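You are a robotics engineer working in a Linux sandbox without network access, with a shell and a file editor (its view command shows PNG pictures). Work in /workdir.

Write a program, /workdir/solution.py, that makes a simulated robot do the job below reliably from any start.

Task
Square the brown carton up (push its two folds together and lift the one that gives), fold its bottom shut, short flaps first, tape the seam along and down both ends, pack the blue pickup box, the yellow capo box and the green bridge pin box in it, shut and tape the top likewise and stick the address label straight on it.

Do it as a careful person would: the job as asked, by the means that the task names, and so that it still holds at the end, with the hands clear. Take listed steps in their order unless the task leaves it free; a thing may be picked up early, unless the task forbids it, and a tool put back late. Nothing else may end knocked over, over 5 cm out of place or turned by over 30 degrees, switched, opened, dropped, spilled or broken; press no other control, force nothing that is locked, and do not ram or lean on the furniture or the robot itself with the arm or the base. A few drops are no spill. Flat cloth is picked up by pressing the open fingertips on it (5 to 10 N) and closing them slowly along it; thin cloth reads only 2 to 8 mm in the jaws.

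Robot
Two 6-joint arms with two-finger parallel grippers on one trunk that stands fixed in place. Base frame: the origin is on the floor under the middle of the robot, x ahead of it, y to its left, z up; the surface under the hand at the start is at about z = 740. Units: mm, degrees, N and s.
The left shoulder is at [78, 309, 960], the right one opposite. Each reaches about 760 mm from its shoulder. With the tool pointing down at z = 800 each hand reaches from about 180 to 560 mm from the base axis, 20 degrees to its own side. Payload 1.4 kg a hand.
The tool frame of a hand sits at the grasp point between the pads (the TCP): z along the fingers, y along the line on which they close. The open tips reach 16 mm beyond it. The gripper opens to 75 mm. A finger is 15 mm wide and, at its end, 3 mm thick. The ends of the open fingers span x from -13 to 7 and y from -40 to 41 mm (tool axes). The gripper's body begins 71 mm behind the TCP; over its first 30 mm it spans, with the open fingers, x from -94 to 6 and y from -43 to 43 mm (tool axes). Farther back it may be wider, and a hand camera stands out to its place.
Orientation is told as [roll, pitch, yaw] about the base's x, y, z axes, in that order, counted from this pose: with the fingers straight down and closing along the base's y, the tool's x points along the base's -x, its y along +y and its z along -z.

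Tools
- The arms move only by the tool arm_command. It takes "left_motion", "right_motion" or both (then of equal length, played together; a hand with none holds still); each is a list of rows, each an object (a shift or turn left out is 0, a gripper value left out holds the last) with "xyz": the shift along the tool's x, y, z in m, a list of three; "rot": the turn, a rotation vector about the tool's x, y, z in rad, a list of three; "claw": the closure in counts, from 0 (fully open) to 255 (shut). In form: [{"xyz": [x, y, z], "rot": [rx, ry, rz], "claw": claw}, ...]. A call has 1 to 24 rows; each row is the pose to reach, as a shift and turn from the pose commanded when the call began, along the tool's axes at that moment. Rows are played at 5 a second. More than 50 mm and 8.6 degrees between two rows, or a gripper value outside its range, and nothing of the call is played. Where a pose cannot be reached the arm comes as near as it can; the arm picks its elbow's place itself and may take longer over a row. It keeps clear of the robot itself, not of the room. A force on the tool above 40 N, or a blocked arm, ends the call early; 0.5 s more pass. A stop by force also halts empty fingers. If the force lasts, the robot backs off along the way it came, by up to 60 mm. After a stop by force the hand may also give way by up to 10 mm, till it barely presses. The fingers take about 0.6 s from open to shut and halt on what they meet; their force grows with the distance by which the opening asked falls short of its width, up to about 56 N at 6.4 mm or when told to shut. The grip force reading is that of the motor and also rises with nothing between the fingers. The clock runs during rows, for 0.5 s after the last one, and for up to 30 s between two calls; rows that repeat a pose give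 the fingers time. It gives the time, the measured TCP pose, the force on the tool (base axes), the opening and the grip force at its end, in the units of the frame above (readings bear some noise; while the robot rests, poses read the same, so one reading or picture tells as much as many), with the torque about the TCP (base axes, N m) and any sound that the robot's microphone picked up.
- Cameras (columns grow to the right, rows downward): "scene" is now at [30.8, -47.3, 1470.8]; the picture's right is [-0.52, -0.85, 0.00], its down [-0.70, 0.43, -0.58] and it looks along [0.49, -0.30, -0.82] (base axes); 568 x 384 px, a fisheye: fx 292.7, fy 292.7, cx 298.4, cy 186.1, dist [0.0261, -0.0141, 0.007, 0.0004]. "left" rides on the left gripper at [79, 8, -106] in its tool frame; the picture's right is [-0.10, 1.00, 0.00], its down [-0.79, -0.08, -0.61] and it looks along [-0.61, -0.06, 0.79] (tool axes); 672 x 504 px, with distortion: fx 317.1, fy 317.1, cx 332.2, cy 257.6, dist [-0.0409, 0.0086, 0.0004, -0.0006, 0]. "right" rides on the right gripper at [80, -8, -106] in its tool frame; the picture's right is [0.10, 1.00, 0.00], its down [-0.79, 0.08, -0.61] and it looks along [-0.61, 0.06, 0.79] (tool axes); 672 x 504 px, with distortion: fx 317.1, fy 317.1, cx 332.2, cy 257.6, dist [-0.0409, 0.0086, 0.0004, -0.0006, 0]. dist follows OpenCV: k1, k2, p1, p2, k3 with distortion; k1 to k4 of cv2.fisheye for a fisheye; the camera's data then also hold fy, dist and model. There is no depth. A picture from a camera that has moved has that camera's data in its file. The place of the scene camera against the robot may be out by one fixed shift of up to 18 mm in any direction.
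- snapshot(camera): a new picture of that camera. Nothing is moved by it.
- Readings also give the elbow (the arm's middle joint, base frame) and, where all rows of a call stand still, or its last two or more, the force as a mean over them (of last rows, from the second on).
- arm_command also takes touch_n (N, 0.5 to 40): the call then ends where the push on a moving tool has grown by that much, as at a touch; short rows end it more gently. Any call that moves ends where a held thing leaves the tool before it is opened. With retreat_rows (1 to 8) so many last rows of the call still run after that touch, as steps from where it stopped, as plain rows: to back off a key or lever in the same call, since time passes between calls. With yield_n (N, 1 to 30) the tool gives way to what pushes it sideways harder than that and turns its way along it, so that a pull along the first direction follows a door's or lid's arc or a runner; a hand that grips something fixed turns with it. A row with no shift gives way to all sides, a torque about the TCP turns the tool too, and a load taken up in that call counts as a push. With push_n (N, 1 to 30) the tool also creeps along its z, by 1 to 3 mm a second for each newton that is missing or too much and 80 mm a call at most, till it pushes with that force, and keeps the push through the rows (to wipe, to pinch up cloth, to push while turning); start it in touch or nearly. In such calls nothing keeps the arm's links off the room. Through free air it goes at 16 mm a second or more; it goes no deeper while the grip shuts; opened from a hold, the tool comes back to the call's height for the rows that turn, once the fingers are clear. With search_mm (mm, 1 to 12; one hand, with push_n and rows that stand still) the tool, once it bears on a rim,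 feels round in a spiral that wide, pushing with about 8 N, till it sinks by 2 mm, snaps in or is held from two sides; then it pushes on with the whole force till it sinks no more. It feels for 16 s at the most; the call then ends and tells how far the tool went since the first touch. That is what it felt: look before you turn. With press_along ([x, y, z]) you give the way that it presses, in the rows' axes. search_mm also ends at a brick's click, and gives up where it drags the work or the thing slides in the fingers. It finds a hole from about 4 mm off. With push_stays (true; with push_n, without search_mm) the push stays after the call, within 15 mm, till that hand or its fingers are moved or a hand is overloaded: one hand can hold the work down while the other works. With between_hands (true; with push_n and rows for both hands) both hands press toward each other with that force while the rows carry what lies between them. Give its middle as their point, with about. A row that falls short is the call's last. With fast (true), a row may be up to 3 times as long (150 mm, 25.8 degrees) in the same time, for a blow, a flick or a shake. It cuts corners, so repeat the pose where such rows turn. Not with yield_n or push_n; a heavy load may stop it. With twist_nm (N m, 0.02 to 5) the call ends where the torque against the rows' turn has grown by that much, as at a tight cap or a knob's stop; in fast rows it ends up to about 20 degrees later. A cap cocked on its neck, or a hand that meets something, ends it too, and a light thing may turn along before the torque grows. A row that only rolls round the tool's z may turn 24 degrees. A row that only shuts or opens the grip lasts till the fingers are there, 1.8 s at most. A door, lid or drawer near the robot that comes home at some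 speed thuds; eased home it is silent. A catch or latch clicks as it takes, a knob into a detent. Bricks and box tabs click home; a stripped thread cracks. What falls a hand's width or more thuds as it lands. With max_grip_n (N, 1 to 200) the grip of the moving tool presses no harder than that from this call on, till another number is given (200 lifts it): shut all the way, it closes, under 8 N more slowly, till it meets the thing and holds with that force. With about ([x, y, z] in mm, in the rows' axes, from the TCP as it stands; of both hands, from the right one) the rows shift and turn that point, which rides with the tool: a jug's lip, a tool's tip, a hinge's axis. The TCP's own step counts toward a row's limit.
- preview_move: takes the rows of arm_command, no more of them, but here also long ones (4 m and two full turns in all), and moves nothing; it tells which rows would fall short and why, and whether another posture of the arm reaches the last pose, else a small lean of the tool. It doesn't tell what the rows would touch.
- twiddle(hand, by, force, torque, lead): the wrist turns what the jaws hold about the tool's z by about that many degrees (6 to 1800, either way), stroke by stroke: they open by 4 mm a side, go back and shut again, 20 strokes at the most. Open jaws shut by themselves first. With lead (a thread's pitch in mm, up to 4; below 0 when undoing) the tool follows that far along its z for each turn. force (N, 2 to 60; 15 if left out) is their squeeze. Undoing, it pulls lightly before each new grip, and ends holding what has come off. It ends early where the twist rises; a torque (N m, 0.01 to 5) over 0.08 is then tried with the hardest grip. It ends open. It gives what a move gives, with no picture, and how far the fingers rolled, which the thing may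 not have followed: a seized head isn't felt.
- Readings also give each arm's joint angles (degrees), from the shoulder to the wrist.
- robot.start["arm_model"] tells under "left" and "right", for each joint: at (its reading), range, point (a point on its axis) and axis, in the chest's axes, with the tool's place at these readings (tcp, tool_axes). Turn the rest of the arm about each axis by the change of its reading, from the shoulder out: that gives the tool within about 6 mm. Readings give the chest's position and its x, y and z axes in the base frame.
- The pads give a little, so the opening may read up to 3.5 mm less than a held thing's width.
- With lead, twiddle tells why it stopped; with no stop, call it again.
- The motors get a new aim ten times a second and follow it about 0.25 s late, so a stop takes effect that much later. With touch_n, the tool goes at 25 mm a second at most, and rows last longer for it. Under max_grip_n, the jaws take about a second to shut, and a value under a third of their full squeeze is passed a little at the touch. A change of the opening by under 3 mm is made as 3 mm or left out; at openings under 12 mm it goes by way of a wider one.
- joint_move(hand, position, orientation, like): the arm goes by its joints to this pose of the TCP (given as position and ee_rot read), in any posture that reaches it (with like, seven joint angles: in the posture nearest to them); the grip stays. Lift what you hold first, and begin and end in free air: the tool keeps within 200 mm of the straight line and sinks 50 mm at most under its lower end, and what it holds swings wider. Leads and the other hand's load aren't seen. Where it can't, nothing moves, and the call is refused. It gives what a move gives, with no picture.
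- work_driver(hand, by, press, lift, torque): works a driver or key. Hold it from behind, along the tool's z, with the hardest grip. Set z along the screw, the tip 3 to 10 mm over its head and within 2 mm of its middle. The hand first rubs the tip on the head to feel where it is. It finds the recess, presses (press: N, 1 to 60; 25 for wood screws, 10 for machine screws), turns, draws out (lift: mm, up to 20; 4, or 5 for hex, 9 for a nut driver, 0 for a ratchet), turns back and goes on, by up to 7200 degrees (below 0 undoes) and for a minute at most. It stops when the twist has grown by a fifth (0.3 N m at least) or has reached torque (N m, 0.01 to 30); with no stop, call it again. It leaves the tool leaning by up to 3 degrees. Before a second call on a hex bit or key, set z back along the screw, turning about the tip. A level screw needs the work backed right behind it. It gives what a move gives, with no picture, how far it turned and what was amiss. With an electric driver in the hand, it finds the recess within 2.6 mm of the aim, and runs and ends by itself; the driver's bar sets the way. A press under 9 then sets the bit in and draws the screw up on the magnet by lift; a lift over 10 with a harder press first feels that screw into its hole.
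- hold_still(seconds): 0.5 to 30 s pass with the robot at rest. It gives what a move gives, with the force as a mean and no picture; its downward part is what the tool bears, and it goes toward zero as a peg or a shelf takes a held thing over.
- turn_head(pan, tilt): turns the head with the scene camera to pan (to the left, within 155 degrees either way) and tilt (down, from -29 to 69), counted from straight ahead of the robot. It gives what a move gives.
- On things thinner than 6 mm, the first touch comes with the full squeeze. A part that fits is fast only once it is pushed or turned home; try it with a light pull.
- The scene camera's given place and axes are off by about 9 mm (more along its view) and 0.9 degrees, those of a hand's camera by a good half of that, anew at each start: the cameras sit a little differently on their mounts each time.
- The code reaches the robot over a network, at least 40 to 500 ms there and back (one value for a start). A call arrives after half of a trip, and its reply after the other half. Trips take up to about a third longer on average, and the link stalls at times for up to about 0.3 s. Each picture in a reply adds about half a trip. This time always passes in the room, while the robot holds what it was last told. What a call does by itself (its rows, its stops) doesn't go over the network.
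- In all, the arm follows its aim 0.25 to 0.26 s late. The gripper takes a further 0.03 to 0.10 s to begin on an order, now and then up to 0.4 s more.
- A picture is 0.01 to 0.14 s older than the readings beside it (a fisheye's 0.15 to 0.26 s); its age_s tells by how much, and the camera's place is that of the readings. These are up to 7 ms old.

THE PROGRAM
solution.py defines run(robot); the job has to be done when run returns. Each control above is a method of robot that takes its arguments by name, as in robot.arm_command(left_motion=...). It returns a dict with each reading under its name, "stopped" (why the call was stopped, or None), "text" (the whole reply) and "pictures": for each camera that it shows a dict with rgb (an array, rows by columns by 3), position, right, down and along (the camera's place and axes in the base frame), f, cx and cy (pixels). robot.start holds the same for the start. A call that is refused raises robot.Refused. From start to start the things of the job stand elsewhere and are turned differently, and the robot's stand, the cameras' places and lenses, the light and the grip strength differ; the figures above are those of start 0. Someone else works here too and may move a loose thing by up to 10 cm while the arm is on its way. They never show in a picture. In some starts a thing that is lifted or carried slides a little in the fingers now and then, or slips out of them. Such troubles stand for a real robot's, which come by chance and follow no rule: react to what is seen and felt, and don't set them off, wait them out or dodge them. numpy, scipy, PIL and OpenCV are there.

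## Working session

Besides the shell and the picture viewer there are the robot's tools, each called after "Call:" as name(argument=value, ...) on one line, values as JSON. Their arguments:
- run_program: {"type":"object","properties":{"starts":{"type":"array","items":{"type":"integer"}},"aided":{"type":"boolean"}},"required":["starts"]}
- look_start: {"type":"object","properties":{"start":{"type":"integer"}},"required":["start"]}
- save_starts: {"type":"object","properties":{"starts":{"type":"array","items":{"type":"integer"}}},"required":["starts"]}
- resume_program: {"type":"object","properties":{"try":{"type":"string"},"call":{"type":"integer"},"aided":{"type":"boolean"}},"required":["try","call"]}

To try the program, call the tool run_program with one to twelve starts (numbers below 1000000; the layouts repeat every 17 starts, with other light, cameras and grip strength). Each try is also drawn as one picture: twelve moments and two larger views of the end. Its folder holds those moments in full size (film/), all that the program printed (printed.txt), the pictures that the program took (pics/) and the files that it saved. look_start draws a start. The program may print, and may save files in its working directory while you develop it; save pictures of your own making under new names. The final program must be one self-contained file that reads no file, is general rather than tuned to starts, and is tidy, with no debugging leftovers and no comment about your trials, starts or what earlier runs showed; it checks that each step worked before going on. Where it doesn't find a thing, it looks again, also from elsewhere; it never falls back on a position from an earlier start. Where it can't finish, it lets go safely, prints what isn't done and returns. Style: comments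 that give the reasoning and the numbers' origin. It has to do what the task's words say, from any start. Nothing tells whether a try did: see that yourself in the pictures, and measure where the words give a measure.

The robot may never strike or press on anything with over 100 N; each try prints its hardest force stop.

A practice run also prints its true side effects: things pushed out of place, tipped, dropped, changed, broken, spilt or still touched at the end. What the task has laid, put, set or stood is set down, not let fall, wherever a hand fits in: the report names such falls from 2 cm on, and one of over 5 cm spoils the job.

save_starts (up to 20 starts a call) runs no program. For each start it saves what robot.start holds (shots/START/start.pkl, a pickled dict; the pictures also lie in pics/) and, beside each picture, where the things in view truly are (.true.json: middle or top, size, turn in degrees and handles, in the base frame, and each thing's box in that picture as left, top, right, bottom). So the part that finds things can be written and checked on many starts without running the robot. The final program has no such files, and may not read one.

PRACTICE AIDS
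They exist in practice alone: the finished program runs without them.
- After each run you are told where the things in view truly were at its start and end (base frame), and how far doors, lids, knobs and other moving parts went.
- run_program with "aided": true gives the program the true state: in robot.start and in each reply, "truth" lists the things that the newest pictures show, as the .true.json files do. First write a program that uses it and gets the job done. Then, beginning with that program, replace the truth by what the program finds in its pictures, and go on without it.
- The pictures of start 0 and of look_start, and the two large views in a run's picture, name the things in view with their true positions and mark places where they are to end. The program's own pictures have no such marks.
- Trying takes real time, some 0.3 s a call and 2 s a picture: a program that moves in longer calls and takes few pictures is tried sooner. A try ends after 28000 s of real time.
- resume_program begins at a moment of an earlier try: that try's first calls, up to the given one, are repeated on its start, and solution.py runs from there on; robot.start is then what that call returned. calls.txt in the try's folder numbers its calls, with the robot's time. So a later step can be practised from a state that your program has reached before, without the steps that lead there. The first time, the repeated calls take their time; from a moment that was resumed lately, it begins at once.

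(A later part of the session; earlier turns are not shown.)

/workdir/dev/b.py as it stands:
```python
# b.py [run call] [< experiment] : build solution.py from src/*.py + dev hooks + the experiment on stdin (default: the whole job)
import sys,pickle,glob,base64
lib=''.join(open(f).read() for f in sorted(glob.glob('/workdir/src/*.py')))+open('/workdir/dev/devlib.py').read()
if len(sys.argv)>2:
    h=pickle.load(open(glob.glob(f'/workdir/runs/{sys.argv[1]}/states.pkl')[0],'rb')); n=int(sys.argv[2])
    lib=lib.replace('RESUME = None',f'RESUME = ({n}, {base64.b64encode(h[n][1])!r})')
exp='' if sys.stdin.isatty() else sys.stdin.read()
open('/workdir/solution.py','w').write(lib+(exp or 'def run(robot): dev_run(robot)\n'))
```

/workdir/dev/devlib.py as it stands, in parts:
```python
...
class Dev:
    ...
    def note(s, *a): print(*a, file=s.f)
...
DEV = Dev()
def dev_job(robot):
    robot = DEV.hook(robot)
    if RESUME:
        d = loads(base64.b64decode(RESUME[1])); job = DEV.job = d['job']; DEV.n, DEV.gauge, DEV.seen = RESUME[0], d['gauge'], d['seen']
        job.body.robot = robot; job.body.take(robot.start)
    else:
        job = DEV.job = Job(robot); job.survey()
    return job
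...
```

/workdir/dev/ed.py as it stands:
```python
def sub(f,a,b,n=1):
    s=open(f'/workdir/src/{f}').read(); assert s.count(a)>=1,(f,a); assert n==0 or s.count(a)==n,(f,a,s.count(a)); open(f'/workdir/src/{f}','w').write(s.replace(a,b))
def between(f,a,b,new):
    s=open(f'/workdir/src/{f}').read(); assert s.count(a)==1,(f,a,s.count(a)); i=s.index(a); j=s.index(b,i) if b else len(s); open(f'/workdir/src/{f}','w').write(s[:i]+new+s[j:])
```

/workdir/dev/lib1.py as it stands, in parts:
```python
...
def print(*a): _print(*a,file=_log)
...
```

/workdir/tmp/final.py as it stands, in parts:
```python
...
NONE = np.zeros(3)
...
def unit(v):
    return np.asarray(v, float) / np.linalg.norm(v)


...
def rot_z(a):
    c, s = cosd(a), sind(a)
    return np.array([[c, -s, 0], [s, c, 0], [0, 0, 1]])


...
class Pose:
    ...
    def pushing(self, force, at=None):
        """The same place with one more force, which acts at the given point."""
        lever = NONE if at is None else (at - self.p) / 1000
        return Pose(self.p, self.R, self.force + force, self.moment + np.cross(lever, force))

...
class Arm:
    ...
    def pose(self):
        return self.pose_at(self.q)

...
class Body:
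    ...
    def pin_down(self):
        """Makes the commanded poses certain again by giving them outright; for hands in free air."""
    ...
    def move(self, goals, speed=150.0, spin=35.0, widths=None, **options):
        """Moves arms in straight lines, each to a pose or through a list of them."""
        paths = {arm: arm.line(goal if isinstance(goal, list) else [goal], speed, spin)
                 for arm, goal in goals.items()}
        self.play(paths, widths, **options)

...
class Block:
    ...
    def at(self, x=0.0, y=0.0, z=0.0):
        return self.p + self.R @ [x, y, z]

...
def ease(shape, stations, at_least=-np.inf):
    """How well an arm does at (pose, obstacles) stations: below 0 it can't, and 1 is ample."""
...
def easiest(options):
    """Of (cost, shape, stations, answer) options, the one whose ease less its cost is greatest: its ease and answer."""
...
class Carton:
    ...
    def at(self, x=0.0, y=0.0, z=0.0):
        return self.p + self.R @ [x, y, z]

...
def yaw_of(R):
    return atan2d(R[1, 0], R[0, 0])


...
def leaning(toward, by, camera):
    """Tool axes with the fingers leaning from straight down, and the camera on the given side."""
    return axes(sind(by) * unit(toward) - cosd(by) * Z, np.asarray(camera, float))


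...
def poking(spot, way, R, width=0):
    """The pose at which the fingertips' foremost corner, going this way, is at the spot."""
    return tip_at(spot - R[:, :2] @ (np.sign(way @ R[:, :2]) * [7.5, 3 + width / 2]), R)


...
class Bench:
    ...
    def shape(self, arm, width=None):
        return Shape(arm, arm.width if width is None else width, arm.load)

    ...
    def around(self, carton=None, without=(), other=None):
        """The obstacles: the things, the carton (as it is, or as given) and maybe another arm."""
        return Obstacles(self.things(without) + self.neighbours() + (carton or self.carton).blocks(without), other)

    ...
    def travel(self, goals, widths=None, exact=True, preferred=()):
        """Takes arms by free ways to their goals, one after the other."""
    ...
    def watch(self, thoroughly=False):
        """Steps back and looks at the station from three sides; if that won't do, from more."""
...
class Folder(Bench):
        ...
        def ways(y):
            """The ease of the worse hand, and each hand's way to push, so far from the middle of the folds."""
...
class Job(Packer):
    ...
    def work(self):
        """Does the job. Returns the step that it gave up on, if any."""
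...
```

```bash
cd /workdir && grep -v "^gun\|^label\|^dry spot\|^dry gun\|^route\|^carton\|^box green" runs/127_start204/log.txt | cut -c1-170 | head -60
```

```text
pinned left [-129.3  198.7  298.1] [0.4 0.2 0.2]
pinned right [-122.4    6.5  256.6] [-0.  -0.4  0.1]
box yellow capo box [95. 48. 28.] [443.3 108.9 120.1  -0. ] 0.13
box yellow capo box (95, 48, 28) [511.3  91.7 121.   -1.1] 0.85
   528 watch [408 -220 793] y-80 r90 sq88 FB90 FT-4 RB90 BB90 LB90 | err [1 1 0] [0 0 0] sq0 
== 528 pack the yellow capo box #1 (9 s)
grasps []
choose reach behind the yellow capo box -2.24 [0, 5, 100, 0, 34, -90] station 0/3 room 23 q[47 72 49 26 98 -72] gap -17 to 6 [545 86 812] by [7 0 -62 0]
choose move the yellow capo box NONE
choose get at the yellow capo box 1.0 [] 
drag left [-79.9 -29.1   0. ] (0, 0) [ 0.7  0.1 -0.7]
box yellow capo box [95. 48. 28.] [510.8  92.2 119.8  -1. ] 0.66
box yellow capo box (95, 48, 28) [510.8  92.3 119.9  -0.9] 0.66
box yellow capo box (95, 28, 48) [506.6  90.2 119.9  -0.9] 0.59
box yellow capo box (48, 28, 95) None 0.0
   531 yellow capo box  err [0 0 -1]
box yellow capo box [95. 48. 28.] None 0.0
box yellow capo box (95, 48, 28) [510.3  91.2 121.   -1.2] 0.86
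   540 watch [408 -220 793] y-80 r90 sq88 FB90 FT-4 RB90 BB90 LB90 | err [1 1 0] [0 0 0] sq0 
== 540 pack the yellow capo box #2 (25 s)
grasps []
choose reach behind the yellow capo box -2.05 [0, 5, 100, 0, 34, -90] station 0/3 room 24 q[47 72 50 26 98 -72] gap -16 to 6 [545 86 812] by [7 0 -62 0]
choose move the yellow capo box NONE
choose get at the yellow capo box 1.0 [] 
drag left [-79.9 -29.1   0. ] (0, 0) [ 0.7  0.1 -0.7]
box yellow capo box [95. 48. 28.] [509.5  91.7 119.9  -0.7] 0.67
box yellow capo box (95, 48, 28) [509.4  91.8 119.9  -0.6] 0.67
box yellow capo box (95, 28, 48) [504.9  89.6 120.    0.4] 0.62
box yellow capo box (48, 28, 95) None 0.0
   543 yellow capo box  err [0 0 -1]
box yellow capo box [95. 48. 28.] None 0.0
box yellow capo box (95, 48, 28) [509.7  91.4 120.7  -1.2] 0.87
   552 watch [408 -220 793] y-80 r90 sq88 FB90 FT-4 RB90 BB90 LB90 | err [1 1 1] [0 0 0] sq0 
== 552 pack the yellow capo box #3 (41 s)
grasps []
choose reach behind the yellow capo box -1.95 [0, 5, 100, 0, 34, -90] station 0/3 room 24 q[47 72 50 26 98 -72] gap -15 to 6 [545 86 812] by [7 0 -62 0]
choose move the yellow capo box NONE
choose get at the yellow capo box 1.0 [] 
drag left [-79.9 -29.1   0. ] (0, 0) [ 0.7  0.1 -0.7]
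box yellow capo box [95. 48. 28.] [509.2  91.8 120.1  -0.4] 0.67
box yellow capo box (95, 48, 28) [509.1  92.  120.1  -0.3] 0.67
box yellow capo box (95, 28, 48) [504.9  90.  119.9   0.2] 0.62
box yellow capo box (48, 28, 95) None 0.0
   555 yellow capo box  err [-1 1 0]
box yellow capo box [95. 48. 28.] None 0.0
box yellow capo box (95, 48, 28) [509.2  90.8 120.5  -0.9] 0.85
   565 watch [407 -220 793] y-80 r90 sq88 FB90 FT-4 RB90 BB90 LB90 | err [1 1 1] [0 0 0] sq0 
== 565 pack the yellow capo box #4 (57 s)
grasps []
choose reach behind the yellow capo box -1.92 [0, 5, 100, 0, 34, -90] station 0/3 room 25 q[47 71 50 26 99 -72] gap -15 to 6 [545 86 812] by [7 -26 -45 0]
choose move the yellow capo box NONE
choose get at the yellow capo box 1.0 [] 
drag left [-79.9 -29.1   0. ] (0, 0) [ 0.7  0.1 -0.7]
box yellow capo box [95. 48. 28.] [509.4  91.8 119.9  -0.9] 0.67
box yellow capo box (95, 48, 28) [509.2  92.  120.   -0.7] 0.64
box yellow capo box (95, 28, 48) [505.4  89.6 119.4  -1.1] 0.67
box yellow capo box (48, 28, 95) None 0.0
   568 yellow capo box  err [0 1 -1]
box yellow capo box [95. 48. 28.] None 0.0
box yellow capo box (95, 48, 28) [508.1  90.6 121.   -0.9] 0.86
```

```bash
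cd /workdir && python3 dev/b.py 125_start204 521 <<'E'
def run(robot):
    try:
        job = dev_job(robot); body = job.body; body.adrift = True; body.pin_down(); job.watch(); arm = job.left; name = 'green bridge pin box'
        sign = 1
        for lean, spin, width, force in ((8, 0, 0, 7), (34, 0, 0, 7), (34, 180, 0, 7), (34, 90, 0, 7), (34, -90, 0, 7), (46, 90, 0, 12), (34, 0, 20, 7), (20, 90, 0, 7), (46, 0, 0, 7)):
            box = job.boxes[name]; toward = unit([0.5, -1, 0]); R = leaning(toward, lean, toward) @ rot_z(spin); shift = 40 * X * (1 if box.p[0] < 330 else -1)
            def finger(shift, back): return poking(box.at(z=box.half[2]) + shift - back * R[:, 2], -Z, R, width)
            e = ease(job.shape(arm, width), [(finger(s, b), job.around(without=[name])) for s in (NONE, shift) for b in (0, 35)])
            DEV.note('TRY', lean, spin, width, force, 'ease', round(e, 2))
            if e < -0.3: continue
            job.travel({arm: finger(NONE, 35)}, {arm: width})
            body.move({arm: [finger(NONE, 0), finger(NONE, 0).pushing(-force * Z)]}, speed=30); DEV.note('  press', arm.pose.p - arm.goal.p, body.reply['left_contact_force'])
            body.move({arm: finger(shift, 0).pushing(-force * Z + 2.5 * unit(shift))}, speed=30); DEV.note('  slid', arm.pose.p - arm.goal.p, body.reply['left_contact_force'])
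            body.move({arm: [finger(shift, b) for b in (0, 35)]}, speed=40)
            p0 = box.p.copy(); job.watch(); DEV.note('  MOVED', job.boxes[name].p - p0, round(yaw_of(job.boxes[name].R)))
    except Exception: DEV.note('END crash', traceback.format_exc()); print('crash')
E
```

```text
(no output)
```

Call:
resume_program(try="runs/123_start204", call=555, aided=true)

```text
start 204: the program ran to its end; ended at 1290 s after 7 calls; force stops 0; side effects: none; picture: runs/128_start204/film.png
truly, at the start (base frame, mm): brown carton middle [316.0, -141.0, 742.0], turned -73.0 degrees; blue pickup box middle [301.0, 97.0, 758.0], turned 33.0 degrees; brown carton inside top [274.0, -154.0, 818.0], turned -73.0 degrees; yellow capo box middle [437.0, 114.0, 754.0], turned 108.0 degrees; green bridge pin box middle [465.0, 1.0, 753.0], turned -165.0 degrees; address label middle [571.0, 99.0, 815.0], turned -75.0 degrees; brown carton left wall middle [306.0, -107.0, 748.0], turned to 2.0 degrees (shut 90.0, open 0.0); brown carton front top flap middle [401.0, -114.0, 742.0], turned to 0.0 degrees (shut 90.0, open 0.0); brown carton back wall middle [361.0, -284.0, 751.0], turned to 178.0 degrees (shut 90.0, open 0.0); brown carton left top flap middle [387.0, -82.0, 748.0], turned to 0.0 degrees (shut 90.0, open 0.0); brown carton back top flap middle [446.0, -257.0, 751.0], turned to 0.0 degrees (shut 90.0, open 0.0); brown carton front bottom flap middle [232.0, -167.0, 742.0], turned to 0.0 degrees (shut 90.0, open 0.0); brown carton left bottom flap middle [225.0, -132.0, 748.0], turned to 0.0 degrees (shut 90.0, open 0.0); chrome dome knob middle [310.0, 240.0, 749.0], turned -90.0 degrees; new potentiometer middle [363.0,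 231.0, 758.0], turned -90.0 degrees; knurled brass nut middle [256.0, 250.0, 756.0], turned -90.0 degrees
truly, at the end (base frame, mm): brown carton middle [478.0, -200.0, 792.0], turned -80.0 degrees; blue pickup box middle [354.0, -225.0, 765.0], turned 100.0 degrees; yellow capo box middle [504.0, 97.0, 754.0], turned 120.0 degrees; green bridge pin box middle [248.0, 12.0, 753.0], turned -29.0 degrees; address label middle [571.0, 99.0, 815.0], turned -75.0 degrees; brown carton back top flap middle [328.0, -233.0, 881.0], turned to 0.4 degrees (shut 90.0, open 0.0); brown carton right top flap middle [422.0, -327.0, 877.0], turned to -0.0 degrees (shut 90.0, open 0.0); brown carton back wall middle [328.0, -234.0, 792.0], turned to 92.6 degrees (shut 90.0, open 0.0); brown carton right wall middle [422.0, -327.0, 792.0], turned to 87.4 degrees (shut 90.0, open 0.0); brown carton front top flap middle [479.0, -200.0, 881.0], turned to -2.5 degrees (shut 90.0, open 0.0); brown carton left top flap middle [383.0, -107.0, 877.0], turned to 0.0 degrees (shut 90.0, open 0.0); brown carton right bottom flap middle [414.0, -290.0, 746.0], turned to 89.8 degrees (shut 90.0, open 0.0); knurled brass nut middle [256.0, 250.0, 756.0], turned -90.0 degrees; chrome dome knob middle [310.0, 240.0, 749.0], turned -90.0 degrees; new potentiometer middle [363.0, 231.0, 758.0], turned -90.0 degrees; knurled brass nut middle [256.0, 300.0, 756.0], turned -90.0 degrees
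truly, parts that move: brown carton left wall turns from 90 (shut) to 0 (open) degrees: 2 at the start, 2 to 87.4 on the way, 87.4 at the end; brown carton front top flap turns from 90 (shut) to 0 (open) degrees: 0 at the start, -2.5 to 0 on the way, -2.5 at the end; brown carton back wall turns from 90 (shut) to 0 (open) degrees: 178 at the start, 92.6 to 178 on the way, 92.6 at the end; brown carton left top flap turns from 90 (shut) to 0 (open) degrees: 0 at the start, 0 to 0 on the way, 0 at the end; brown carton back top flap turns from 90 (shut) to 0 (open) degrees: 0 at the start, 0 to 0.4 on the way, 0.4 at the end; brown carton front bottom flap turns from 90 (shut) to 0 (open) degrees: 0 at the start, 0 to 90.1 on the way, 90.1 at the end; brown carton left bottom flap turns from 90 (shut) to 0 (open) degrees: 0 at the start, 0 to 89.8 on the way, 89.8 at the end; brown carton right wall turns from 90 (shut) to 0 (open) degrees: 87.4 at the start, 87.4 to 87.4 on the way, 87.4 at the end
```

```bash
cd /workdir; grep "TRY\|press\|slid\|MOVED\|END\|Error" runs/128_start204/log.txt | cut -c1-170
```

```text
TRY 8 0 0 7 ease -26.35
TRY 34 0 0 7 ease -25.77
TRY 34 180 0 7 ease -6.4
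TRY 34 90 0 7 ease -24.34
TRY 34 -90 0 7 ease -13.21
TRY 46 90 0 12 ease -29.02
TRY 34 0 20 7 ease -25.77
TRY 20 90 0 7 ease -18.04
TRY 46 0 0 7 ease -26.08
```

```bash
cd /workdir && python3 dev/b.py 125_start204 521 <<'E'
def run(robot):
    try:
        job = dev_job(robot); body = job.body; body.adrift = True; body.pin_down(); job.watch(); name = 'green bridge pin box'
        for lean, spin, width, force in ((8, 0, 0, 7), (8, 180, 0, 7), (34, 0, 0, 7), (34, 180, 0, 7), (34, 90, 0, 7), (46, 90, 0, 12), (34, 0, 20, 7), (20, 90, 0, 7), (46, 0, 0, 7), (46, 180, 0, 7)):
            box = job.boxes[name]; shift = 40 * unit([1, 0.5, 0]) * (1 if box.p[0] < 330 else -1); around = job.around(without=[name])
            def finger(shift, back, R): return poking(box.at(z=box.half[2]) + shift - back * R[:, 2], -Z, R, width)
            e, (arm, R, az) = easiest([(0, job.shape(arm, width), [(finger(s, b, R), around) for s in (NONE, shift) for b in (0, 35)], (arm, R, az))
                                   for arm in body.arms for az in range(0, 360, 20) for s in {spin, -spin} for R in [leaning(rot_z(az) @ X, lean, rot_z(az) @ X) @ rot_z(s)]])
            DEV.note('TRY', lean, spin, width, force, 'ease', round(e, 2), arm.name, az)
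            if e < -0.3: continue
            job.travel({arm: finger(NONE, 35, R)}, {arm: width})
            body.move({arm: [finger(NONE, 0, R), finger(NONE, 0, R).pushing(-force * Z)]}, speed=30); DEV.note('  press', arm.pose.p - arm.goal.p, body.reply[arm.name + '_contact_force'])
            body.move({arm: finger(shift, 0, R).pushing(-force * Z + 2.5 * unit(shift))}, speed=30); DEV.note('  slid', arm.pose.p - arm.goal.p, body.reply[arm.name + '_contact_force'])
            body.move({arm: [finger(shift, b, R) for b in (0, 35)]}, speed=40)
            p0 = box.p.copy(); job.watch(); DEV.note('  MOVED', job.boxes[name].p - p0, round(yaw_of(job.boxes[name].R)))
    except Exception: DEV.note('END crash', traceback.format_exc()); print('crash')
E
```

```text
(no output)
```

Call:
resume_program(try="runs/123_start204", call=555, aided=true)

```text
start 204: the program ran to its end; ended at 1583 s after 122 calls; force stops 0; side effects: none; picture: runs/129_start204/film.png
truly, at the start (base frame, mm): brown carton middle [316.0, -141.0, 742.0], turned -73.0 degrees; blue pickup box middle [301.0, 97.0, 758.0], turned 33.0 degrees; brown carton inside top [274.0, -154.0, 818.0], turned -73.0 degrees; yellow capo box middle [437.0, 114.0, 754.0], turned 108.0 degrees; green bridge pin box middle [465.0, 1.0, 753.0], turned -165.0 degrees; address label middle [571.0, 99.0, 815.0], turned -75.0 degrees; brown carton left wall middle [306.0, -107.0, 748.0], turned to 2.0 degrees (shut 90.0, open 0.0); brown carton front top flap middle [401.0, -114.0, 742.0], turned to 0.0 degrees (shut 90.0, open 0.0); brown carton back wall middle [361.0, -284.0, 751.0], turned to 178.0 degrees (shut 90.0, open 0.0); brown carton left top flap middle [387.0,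 -82.0, 748.0], turned to 0.0 degrees (shut 90.0, open 0.0); brown carton back top flap middle [446.0, -257.0, 751.0], turned to 0.0 degrees (shut 90.0, open 0.0); brown carton front bottom flap middle [232.0, -167.0, 742.0], turned to 0.0 degrees (shut 90.0, open 0.0); brown carton left bottom flap middle [225.0, -132.0, 748.0], turned to 0.0 degrees (shut 90.0, open 0.0); chrome dome knob middle [310.0, 240.0, 749.0], turned -90.0 degrees; new potentiometer middle [363.0, 231.0, 758.0], turned -90.0 degrees; knurled brass nut middle [256.0, 250.0, 756.0], turned -90.0 degrees
truly, at the end (base frame, mm): brown carton middle [478.0, -200.0, 792.0], turned -80.0 degrees; blue pickup box middle [354.0, -225.0, 765.0], turned 100.0 degrees; yellow capo box middle [504.0, 97.0, 754.0], turned 120.0 degrees; green bridge pin box middle [296.0, 19.0, 753.0], turned -30.0 degrees; address label middle [571.0, 99.0, 815.0], turned -75.0 degrees; brown carton back top flap middle [328.0, -233.0, 881.0], turned to 0.4 degrees (shut 90.0, open 0.0); brown carton right top flap middle [422.0, -327.0, 877.0], turned to -0.0 degrees (shut 90.0, open 0.0); brown carton back wall middle [328.0, -234.0, 792.0], turned to 92.6 degrees (shut 90.0, open 0.0); brown carton right wall middle [422.0, -327.0, 792.0], turned to 87.4 degrees (shut 90.0, open 0.0); brown carton front top flap middle [479.0, -200.0, 881.0], turned to -2.5 degrees (shut 90.0, open 0.0); brown carton left top flap middle [383.0, -107.0, 877.0], turned to 0.0 degrees (shut 90.0, open 0.0); brown carton right bottom flap middle [414.0, -290.0, 746.0], turned to 89.8 degrees (shut 90.0, open 0.0); knurled brass nut middle [256.0, 250.0, 756.0], turned -90.0 degrees; chrome dome knob middle [310.0, 240.0, 749.0],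 turned -90.0 degrees; new potentiometer middle [363.0, 231.0, 758.0], turned -90.0 degrees; knurled brass nut middle [256.0, 300.0, 756.0], turned -90.0 degrees
truly, parts that move: brown carton left wall turns from 90 (shut) to 0 (open) degrees: 2 at the start, 2 to 87.4 on the way, 87.4 at the end; brown carton front top flap turns from 90 (shut) to 0 (open) degrees: 0 at the start, -2.5 to 0 on the way, -2.5 at the end; brown carton back wall turns from 90 (shut) to 0 (open) degrees: 178 at the start, 92.6 to 178 on the way, 92.6 at the end; brown carton left top flap turns from 90 (shut) to 0 (open) degrees: 0 at the start, 0 to 0 on the way, 0 at the end; brown carton back top flap turns from 90 (shut) to 0 (open) degrees: 0 at the start, 0 to 0.4 on the way, 0.4 at the end; brown carton front bottom flap turns from 90 (shut) to 0 (open) degrees: 0 at the start, 0 to 90.1 on the way, 90.1 at the end; brown carton left bottom flap turns from 90 (shut) to 0 (open) degrees: 0 at the start, 0 to 89.8 on the way, 89.8 at the end; brown carton right wall turns from 90 (shut) to 0 (open) degrees: 87.4 at the start, 87.4 to 87.4 on the way, 87.4 at the end
```

```bash
cd /workdir; grep "TRY\|press\|slid\|MOVED\|END\|Error" runs/129_start204/log.txt | cut -c1-170
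```

```text
TRY 8 0 0 7 ease 1.0 left 60
  press [-2.5  0.1 -0.1] [-0.5, -0.8, 12.5]
  slid [ 0.8 -2.7  0. ] [-1.6, -1.1, 6.6]
  MOVED [36.8 14.2  0.8] 151
TRY 8 180 0 7 ease 1.0 left 0
  press [-2.  -0.9 -0.7] [0.1, -1.4, 9.4]
  slid [-1.9 -4.2 -0.8] [-3.0, 0.1, 5.8]
  MOVED [35.2 14.5 -0.6] 152
TRY 34 0 0 7 ease 1.0 right 320
  press [-0.8  0.2 -1. ] [-0.8, 1.4, 7.6]
  slid [-0.5 -0.9 -1. ] [-3.1, -4.6, 6.3]
  MOVED [36.3 14.7  0. ] 152
TRY 34 180 0 7 ease 1.0 left 40
  press [-2.5  0.9 -1.3] [-0.5, -0.2, 7.8]
  slid [ 1.   2.5 -0.9] [2.0, 1.7, 5.6]
  MOVED [-27.3 -14.8  -0.5] 151
TRY 34 90 0 7 ease 1.0 left 220
  press [ 2.9 -1.1 -0. ] [2.2, 0.1, 7.9]
  slid [ 1.5 -3.2  0.6] [3.4, 0.2, 6.6]
  MOVED [-37.4 -19.8   0.2] 151
TRY 46 90 0 12 ease 1.0 left 240
  press [ 1.2  2.8 -1.6] [1.2, 1.3, 13.4]
  slid [  4.3   7.9 -25.8] [-3.0, -1.6, 4.6]
  MOVED [-0.7 -1.3  0.5] 151
TRY 34 0 20 7 ease 1.0 left 220
  press [ 2.1  0.8 -0.3] [1.0, 1.0, 7.6]
  slid [ 4.5 -1.  -1.2] [-5.1, 0.4, 6.5]
  MOVED [35.3 13.9 -0.4] 152
TRY 20 90 0 7 ease 1.0 left 0
  press [-2.2 -2.4 -1. ] [-1.4, 0.7, 5.7]
  slid [ 1.5  0.6 -0.7] [3.1, 1.3, 6.5]
  MOVED [-30.8 -14.    0.1] 151
TRY 46 0 0 7 ease -0.93 left 240
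TRY 46 180 0 7 ease 1.0 right 60
  press [ 0.2 -1.2 -1.9] [-0.4, -0.1, 5.8]
  slid [-2.5 -5.6 -8.4] [-0.3, 1.2, 4.6]
  MOVED [-1.7 -3.   0.4] 149
```

```bash
cd /workdir; ls; ls bak; grep -n "def slide_out" -A75 src/h_pack.py
```

```text
bak
dev
pics
runs
shots
solution.py
src
src_old
start0
tmp
solution_121.py
src_087
src_091
src_092
src_092pre
src_095
src_097
src_099
src_101
src_103
src_105
src_107
src_111
src_114
src_117
src_118
src_119
src_120
src_120b
src_121
86:    def slide_out(self, name):
87-        """Slides a box out of a corner where the jaws don't fit round it, with the fingertips pressed on its top.
88-
89-        They hold on it better than it does on the table. They keep near the middle of its width, lest it tip.
90-        """
91-        body, box, ways, options = self.body, self.boxes[name], [], []
92-        others = self.things([name]) + self.neighbours() + self.carton.blocks()
93-        with_box, without_box = self.around(), self.around(without=[name])
94-
95-        def finger(shift, back, along, across, R):
96-            box = self.boxes[name]
97-            return poking(box.at(along * box.half[0], across * box.half[1], box.half[2]) + shift - back * R[:, 2], -Z, R)
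98-
99-        for heading, by in itertools.product(range(0, 360, 20), (50, 85)):
100-            shift = by * rot_z(heading) @ X
101-            rooms = [room_between([Block(box.p + t * shift, box.R, 2 * box.half)], others) for t in (0, 0.2, 0.5, 1)]
102-            x, y, _ = box.p + shift
103-            if min(rooms[1:]) > min(rooms[0], 8) and x > self.front + 55:       # nearer than 24 cm, the arms' deck is in the hand's way
104-                ways.append((np.hypot(x - 330, y) / 150 + max(0, 240 - x) / 40 - min(rooms[-1], 50) / 50, shift))
105-        ways.sort(key=lambda way: way[0])
106-        for arm in body.arms:
107-            shape = self.shape(arm, 0)
108-            for aside, lean, spin in itertools.product((0, 30, -30, 60, -60), (10, 22, 34, 46, 56), (0, 90, -90, 180)):
109-                toward = rot_z(aside) @ (box.p - arm.base) * [1, 1, 0]
110-                R = leaning(toward, lean, toward) @ rot_z(spin)
111-                for (cost, shift), along, across in itertools.product(ways[:3], (0, 0.5, -0.5), (0, 0.25, -0.25)):
112-                    how = (along, across, R)
113-                    options.append((cost - ways[0][0] + lean / 200 + abs(along) / 3 + abs(across), shape,
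114-                                    [(finger(NONE, 0, *how), with_box), (finger(NONE, 35, *how), with_box),
115-                                     (finger(shift, 0, *how), without_box), (finger(shift, 35, *how), without_box)], (arm, shift, how)))
116-        arm, shift, how = best_of(options, "get at the " + name)
117-        DEV.note('drag', arm.name, shift, how[:2], how[2][:, 2])  #dev
118-        self.approach(lambda: {arm: finger(NONE, 35, *how)}, {arm: 0}, functools.partial(self.recheck_box, name))
119-        push = -7 * Z + 2.5 * unit(shift)       # card slides on the table at 0.35 of the load
120-        body.move({arm: [finger(NONE, 0, *how), finger(NONE, 0, *how).pushing(-7 * Z), finger(shift, 0, *how).pushing(push)]}, speed=30)
121-        body.move({arm: [finger(shift, back, *how) for back in (0, 35)]}, speed=40)
122-        self.boxes[name].p += shift
123-
124-    def relay(self, name, zone=()):
125-        """Moves a box to where the right hand can take it from straight above; or else just out of a zone."""
126-        box, around = self.boxes[name], self.around(without=[name])
127-        others = Obstacles([*self.things([name]), *self.carton.blocks(), *zone])
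128-
129-        def spots():
130-            grid = itertools.product(range(int(max(self.front + 55, 240)), 520, 20), range(-130, int(self.border) - 55, 20), range(0, 180, 30))
131-            for x, y, yaw in sorted(grid, key=lambda place: np.hypot(place[0] - 330, place[1])):
132-                spot = Block([x, y, TABLE + box.half[2]], rot_z(yaw), 2 * box.half)
133-                if others.gaps(spot.skin())[1:].min() > 18:
134-                    handy = max(self.taking_ease(self.right, spot, (8, 0, flip, 12), around) for flip in (0, 180))
135-                    if handy > 0.6 or zone:
136-                        yield np.hypot(x - 330, y) / 300 + (1 - handy) / 4, spot
137-
138-        grasps, options = [], []
139-        # A hand that is rolled by more than 16 degrees misses the upper edge of the flattest box.
140-        for arm, pitch, roll, flip, twist in itertools.product(self.body.arms, range(-60, 61, 10), (0, 8, -8, 16, -16), (0, 180), (0, 14, -14, 26, -26)):
141-            how = (pitch, roll, flip + twist)
142-            found = self.taking_ease(arm, box, how, around) if span(box, *how) < OPEN - 8 else -1
143-            if found > -0.5:
144-                failed = self.failed_grasps.count((name, arm.name, pitch // 20, flip))
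145-                grasps.append((1 - found + abs(pitch) / 100 + abs(roll) / 25 + abs(twist) / 35 + 0.4 * failed, arm, how))
146-        DEV.note('grasps', [(round(g[0], 2), g[1].name, g[2]) for g in sorted(grasps, key=lambda g: g[0])[:2]])  #dev
147-        if min((grasp[0] for grasp in grasps), default=np.inf) > 1.3:      # none is both square to the box and well in reach
148-            with contextlib.suppress(Unreachable):
149-                return self.draw_box_in(name)
150-        places = list(itertools.islice(spots(), 40))
151-        for cost, arm, how in sorted(grasps, key=lambda grasp: grasp[0])[:30]:
152-            shape = self.shape(arm, span(box, *how) + 7)
153-            for (far, spot), turned in itertools.product(places, (0, 180)):
154-                put = taking(spot, how[0], 0, how[2] + turned)
155-                options.append((cost + far, shape, [(put.shifted(up * Z), around) for up in (0, 55)], (arm, how, put)))
156-        found, best = easiest(options)
157-        DEV.chose("move the " + name, found, 0)  #dev
158-        if found < -0.5:
159-            return self.slide_out(name)
160-        arm, how, put = best
161-        DEV.note('dry', arm.name, how, put.p)  #dev
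```

```bash
cd /workdir; diff -r bak/src_121 src; cat tmp/mcd.py
```

```text
diff -r bak/src_121/h_pack.py src/h_pack.py
85a86,123
>     def slide_out(self, name):
>         """Slides a box out of a corner where the jaws don't fit round it, with the fingertips pressed on its top.
> 
>         They hold on it better than it does on the table. They keep near the middle of its width, lest it tip.
>         """
>         body, box, ways, options = self.body, self.boxes[name], [], []
>         others = self.things([name]) + self.neighbours() + self.carton.blocks()
>         with_box, without_box = self.around(), self.around(without=[name])
> 
>         def finger(shift, back, along, across, R):
>             box = self.boxes[name]
>             return poking(box.at(along * box.half[0], across * box.half[1], box.half[2]) + shift - back * R[:, 2], -Z, R)
> 
>         for heading, by in itertools.product(range(0, 360, 20), (50, 85)):
>             shift = by * rot_z(heading) @ X
>             rooms = [room_between([Block(box.p + t * shift, box.R, 2 * box.half)], others) for t in (0, 0.2, 0.5, 1)]
>             x, y, _ = box.p + shift
>             if min(rooms[1:]) > min(rooms[0], 8) and x > self.front + 55:       # nearer than 24 cm, the arms' deck is in the hand's way
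>                 ways.append((np.hypot(x - 330, y) / 150 + max(0, 240 - x) / 40 - min(rooms[-1], 50) / 50, shift))
>         ways.sort(key=lambda way: way[0])
>         for arm in body.arms:
>             shape = self.shape(arm, 0)
>             for aside, lean, spin in itertools.product((0, 30, -30, 60, -60), (10, 22, 34, 46, 56), (0, 90, -90, 180)):
>                 toward = rot_z(aside) @ (box.p - arm.base) * [1, 1, 0]
>                 R = leaning(toward, lean, toward) @ rot_z(spin)
>                 for (cost, shift), along, across in itertools.product(ways[:3], (0, 0.5, -0.5), (0, 0.25, -0.25)):
>                     how = (along, across, R)
>                     options.append((cost - ways[0][0] + lean / 200 + abs(along) / 3 + abs(across), shape,
>                                     [(finger(NONE, 0, *how), with_box), (finger(NONE, 35, *how), with_box),
>                                      (finger(shift, 0, *how), without_box), (finger(shift, 35, *how), without_box)], (arm, shift, how)))
>         arm, shift, how = best_of(options, "get at the " + name)
>         DEV.note('drag', arm.name, shift, how[:2], how[2][:, 2])  #dev
>         self.approach(lambda: {arm: finger(NONE, 35, *how)}, {arm: 0}, functools.partial(self.recheck_box, name))
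>         push = -7 * Z + 2.5 * unit(shift)       # card slides on the table at 0.35 of the load
>         body.move({arm: [finger(NONE, 0, *how), finger(NONE, 0, *how).pushing(-7 * Z), finger(shift, 0, *how).pushing(push)]}, speed=30)
>         body.move({arm: [finger(shift, back, *how) for back in (0, 35)]}, speed=40)
>         self.boxes[name].p += shift
> 
118c156,160
<         arm, how, put = best_of(options, "move the " + name)
---
>         found, best = easiest(options)
>         DEV.chose("move the " + name, found, 0)  #dev
>         if found < -0.5:
>             return self.slide_out(name)
>         arm, how, put = best
import sys; sys.argv=['',0,0]
exec(open('/workdir/tmp/mc.py').read().split("if __name__")[0])
st=pickle.load(open('/workdir/runs/125_start204/states.pkl','rb'))[521][1]; name='yellow capo box'
job=loads(st)['job']; print('feeder',job.feeder.p.round(),round(yaw_of(job.feeder.R)),job.feeder.half,'label',job.label.p.round(),round(yaw_of(job.label.R)),job.border,job.front)
for place in ([510,92,120],[508,92,119],[512,91,120],[514,92,121],[506,94,120]):
    b=Block([*place[:2],754],rot_z(place[2]),BOXES[name]); print(place,round(room_between([b],[job.feeder]),1),attempt(st,name,place))
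```

```bash
cd /workdir; export OMP_NUM_THREADS=1 OPENBLAS_NUM_THREADS=1
python3 - <<'E'
exec(open('dev/ed.py').read())
sub('h_pack.py','itertools.product((0, 30, -30, 60, -60), (10, 22, 34, 46, 56), (0, 90, -90, 180))','itertools.product((0, 30, -30, 60, -60, 90, -90), (10, 22, 34), (0, 90, -90, 180))',1)
sub('h_pack.py','itertools.product(ways[:3], (0, 0.5, -0.5), (0, 0.25, -0.25))','itertools.product(ways[:3], (0, 0.35, -0.35, 0.7, -0.7), (0, 0.25, -0.25))',1)
E
python3 dev/b.py < /dev/null; time dev/py tmp/mcd.py; cat tmp/mc.py; tail -30 runs/127_start204/log.txt 2>/dev/null; ls runs | tail
```

```text
42 cases; layouts [0, 1, 2, 3, 4, 5, 6, 7, 8, 9, 10, 12, 15, 16]
feeder [601.  99. 778.] -75 [60.  59.  37.5] label [575.  92. 815.] -75 155.0 198.0
[510, 92, 120] -4.9 (True, ['pack', 'reach:-2.22', 'move:-inf', 'get:1.00', 'DRAG', 'pack'])
[508, 92, 119] -2.3 (True, ['pack', 'reach:-1.93', 'move:-inf', 'get:1.00', 'DRAG', 'pack'])
[512, 91, 120] -6.6 (True, ['pack', 'reach:-2.49', 'move:-inf', 'get:0.98', 'DRAG', 'pack'])
[514, 92, 121] -9.4 (True, ['pack', 'reach:-2.70', 'move:-inf', 'get:1.00', 'DRAG', 'pack'])
[506, 94, 120] -1.5 (True, ['pack', 'reach:-1.93', 'move:1.00', 'pack'])
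# mc.py seed seconds [run]: boxes displaced at random just before they are first taken; dry run until packed
from off import *
import io,contextlib as cl
seed,limit=int(sys.argv[1]),float(sys.argv[2]); rng=np.random.default_rng(seed); T0=time.time()
runs=sorted(glob.glob('/workdir/runs/12[0]_*/states.pkl')+glob.glob('/workdir/runs/11[89]_*/states.pkl'))
bylay={}
for r in runs: bylay[int(re.search(r'start(\d+)',r).group(1))%17]=r
cases=[]
for lay,r in sorted(bylay.items()):
    S=pickle.load(open(r,'rb')); seen=set()
    for call,(name,st) in sorted(S.items()):
        m=re.match(r'pack the (.*)',name)
        if m and m.group(1) not in seen: seen.add(m.group(1)); cases.append((lay,r.split('/')[-2],call,m.group(1),st))
print(len(cases),'cases; layouts',sorted(bylay))
class Done(BaseException): pass
def attempt(st,name,place):
    job=make_dry(loads(st)['job']); b=job.boxes[name]; job.boxes[name]=Block([place[0],place[1],b.p[2]],rot_z(place[2]),2*b.half); log=[]
    def step(j,n):
        if name in j.packed: raise Done
        log.append(n.split()[0])
        if len(log)>9: raise Done
    DEV.step=step; DEV.note=lambda *a: log.append('DRAG') if a[0]=='drag' else log.append('!'+str(a[2])[:40]) if len(a)>2 and isinstance(a[1],str) and a[1]=='TROUBLE' else None
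    DEV.chose=lambda what,found,*a: log.append(f'{what.split()[0]}:{found:.2f}') if what.split()[0] in('get','reach','move') else None
    try:
        with cl.redirect_stdout(io.StringIO()): job.work()
    except Done: pass
    return name in job.packed,log
if __name__=='__main__':
  if len(sys.argv)>3:
    lay,key=int(sys.argv[3]),sys.argv[4]; c=[c for c in cases if c[0]==lay and c[3].startswith(key)][0]; t=time.time()
    print(attempt(c[4],c[3],[float(v) for v in sys.argv[5:8]]),round(time.time()-t)); sys.exit()
  n=0
  while time.time()-T0<limit:
    lay,run,call,name,st=cases[rng.integers(len(cases))]; job=loads(st)['job']
    if name not in job.boxes: continue
    b=job.boxes[name]; a=rng.uniform(0,360); d=rng.uniform(50,100); yaw=yaw_of(b.R)+rng.uniform(-25,25)
    nb=Block(b.p+d*rot_z(a)@X,rot_z(yaw),2*b.half); sk=nb.skin()
    room=room_between([nb],job.things([name,'label'])+job.carton.blocks())
    if room<1 or nb.p[0]<job.front+30 or sk[:,1].max()>job.border+45: continue
    n+=1
    around=None; job.boxes[name]=nb
    # quick pass: an ample square grasp exists
    around=job.around(without=[name])
    if any(job.taking_ease(arm,nb,(p,0,f),around)>0.5 for arm in job.body.arms for p in (0,-20,20,-40,40) for f in (0,180)): continue
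    t=time.time(); ok,log=attempt(st,name,[*nb.p[:2],yaw])
    print(n,'ok  ' if ok else 'FAIL',lay,name.split()[0],round(nb.p[0]),round(nb.p[1]),round(yaw),'room',round(room),round(time.time()-t),'s',' '.join(log)[:170],flush=True)
  print('samples',n)
carton 0.94 [ 406.9 -220.3  793.3] 90
box yellow capo box [95. 48. 28.] [432.1  54.7 119.7  -0.2] 0.81
box green bridge pin box [70. 42. 26.] [253.9   8.7 150.3   0.6] 0.87
gun [ 460.  -555.    26.4    2.4    0.    -0. ] 0.95
label [574.3  92.6 -75.2   0.7] 0.93
   604 watch [407 -220 793] y-80 r90 sq88 FB90 FT-4 RB90 BB90 LB90 | err [0 0 1] [0 0 0] sq0 
== 604 pack the yellow capo box #7 (107 s)
choose pack the yellow capo box 0.2 [11, 1, 0] station 0/4 room 28 q[5 27 121 21 89 90] gap -2 to 10 [426 -331 878] by [-82 33 -82 14]
route right 0.0 26 [13 13] 
box yellow capo box [95. 48. 28.] [434.   56.  119.3   0.3] 0.89
   608 yellow capo box  err [1 -1 0]
seize yellow capo box 46.8 25.7
route right 0.0 12 [13 13] 
recheck 0.8 [ 0.7 -2.6 -0.1]
   615 close [408 -223 793] y-81 r90 sq88 FB90 FT-4 RB90 BB90 LB90 | err [1 -2 1] [0 0 0] sq0 
above [-0.8 -0.1  0.4]
down [-0.3 -0.3  1.2]
route right 0.0 26 [13 13] 
recheck 0.91 [-2.9 -0.6  1.1]
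   627 close [405 -224 794] y-81 r90 sq88 FB90 FT-3 RB90 BB90 LB90 | err [0 -2 2] [0 0 0] sq1 
box yellow capo box [95. 48. 28.] [ 418.6 -220.    99.3   -0.9] 0.75
   627 yellow capo box  err [-1 1 4] in carton [0 -33 -15] yaw 180 tilt 0 age 0
route right 0.0 10 [13 13] 
carton 0.96 [ 404.4 -220.1  793.2] 90
box green bridge pin box [70. 42. 26.] [253.1   8.5 149.7   1. ] 0.83
gun [ 460.8 -554.5   25.9    1.9    0.     0. ] 0.93
label [574.4  92.7 -75.2   0.4] 0.96
   631 watch [404 -220 793] y-80 r90 sq87 FB90 FT-3 RB90 BB90 LB90 | err [0 1 1] [0 0 0] sq0 
== 631 pack the green bridge pin box #1 (133 s)
END stop
123_start208
123_start210
123_start212
123_start213
124_start204
125_start204
126_start204
127_start204
128_start204
129_start204
real	0m16.424s
user	0m16.198s
sys	0m0.108s
```

```bash
cd /workdir; export OMP_NUM_THREADS=1 OPENBLAS_NUM_THREADS=1
grep -n "drag\|== \|box yellow" runs/127_start204/log.txt | head -50
python3 dev/b.py 125_start204 521 <<'E'
def run(robot):
    DEV.stop_at = lambda job, name: name.startswith('pack the green')
    try:
        job = dev_job(robot); job.body.adrift = True; job.body.pin_down(); print(job.work())
    except SystemExit: DEV.note('END stop')
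    except Exception: DEV.note('END crash', traceback.format_exc()); print('crash')
E
```

```text
6:box yellow capo box [95. 48. 28.] [443.3 108.9 120.1  -0. ] 0.13
7:box yellow capo box (95, 48, 28) [511.3  91.7 121.   -1.1] 0.85
12:== 528 pack the yellow capo box #1 (9 s)
17:drag left [-79.9 -29.1   0. ] (0, 0) [ 0.7  0.1 -0.7]
19:box yellow capo box [95. 48. 28.] [510.8  92.2 119.8  -1. ] 0.66
20:box yellow capo box (95, 48, 28) [510.8  92.3 119.9  -0.9] 0.66
21:box yellow capo box (95, 28, 48) [506.6  90.2 119.9  -0.9] 0.59
22:box yellow capo box (48, 28, 95) None 0.0
26:box yellow capo box [95. 48. 28.] None 0.0
27:box yellow capo box (95, 48, 28) [510.3  91.2 121.   -1.2] 0.86
32:== 540 pack the yellow capo box #2 (25 s)
37:drag left [-79.9 -29.1   0. ] (0, 0) [ 0.7  0.1 -0.7]
39:box yellow capo box [95. 48. 28.] [509.5  91.7 119.9  -0.7] 0.67
40:box yellow capo box (95, 48, 28) [509.4  91.8 119.9  -0.6] 0.67
41:box yellow capo box (95, 28, 48) [504.9  89.6 120.    0.4] 0.62
42:box yellow capo box (48, 28, 95) None 0.0
46:box yellow capo box [95. 48. 28.] None 0.0
47:box yellow capo box (95, 48, 28) [509.7  91.4 120.7  -1.2] 0.87
52:== 552 pack the yellow capo box #3 (41 s)
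57:drag left [-79.9 -29.1   0. ] (0, 0) [ 0.7  0.1 -0.7]
59:box yellow capo box [95. 48. 28.] [509.2  91.8 120.1  -0.4] 0.67
60:box yellow capo box (95, 48, 28) [509.1  92.  120.1  -0.3] 0.67
61:box yellow capo box (95, 28, 48) [504.9  90.  119.9   0.2] 0.62
62:box yellow capo box (48, 28, 95) None 0.0
66:box yellow capo box [95. 48. 28.] None 0.0
67:box yellow capo box (95, 48, 28) [509.2  90.8 120.5  -0.9] 0.85
72:== 565 pack the yellow capo box #4 (57 s)
77:drag left [-79.9 -29.1   0. ] (0, 0) [ 0.7  0.1 -0.7]
79:box yellow capo box [95. 48. 28.] [509.4  91.8 119.9  -0.9] 0.67
80:box yellow capo box (95, 48, 28) [509.2  92.  120.   -0.7] 0.64
81:box yellow capo box (95, 28, 48) [505.4  89.6 119.4  -1.1] 0.67
82:box yellow capo box (48, 28, 95) None 0.0
86:box yellow capo box [95. 48. 28.] None 0.0
87:box yellow capo box (95, 48, 28) [508.1  90.6 121.   -0.9] 0.86
92:== 577 pack the yellow capo box #5 (73 s)
97:drag left [-79.9 -29.1   0. ] (0, 0) [ 0.7  0.1 -0.7]
99:box yellow capo box [95. 48. 28.] [508.1  91.2 119.9  -0.7] 0.68
100:box yellow capo box (95, 48, 28) [508.2  91.3 119.9  -0.8] 0.68
101:box yellow capo box (95, 28, 48) [503.6  89.3 120.1  -0.1] 0.64
102:box yellow capo box (48, 28, 95) None 0.0
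106:box yellow capo box [95. 48. 28.] None 0.0
107:box yellow capo box (95, 48, 28) [507.7  90.4 120.5  -0.9] 0.85
112:== 587 pack the yellow capo box #6 (88 s)
117:drag right [-79.9 -29.1   0. ] (0, 0) [ 0.5  0.1 -0.8]
120:box yellow capo box [95. 48. 28.] [508.   93.  119.8   0.2] 0.87
125:box yellow capo box [95. 48. 28.] [432.1  54.7 119.7  -0.2] 0.81
130:== 604 pack the yellow capo box #7 (107 s)
133:box yellow capo box [95. 48. 28.] [434.   56.  119.3   0.3] 0.89
144:box yellow capo box [95. 48. 28.] [ 418.6 -220.    99.3   -0.9] 0.75
152:== 631 pack the green bridge pin box #1 (133 s)
```

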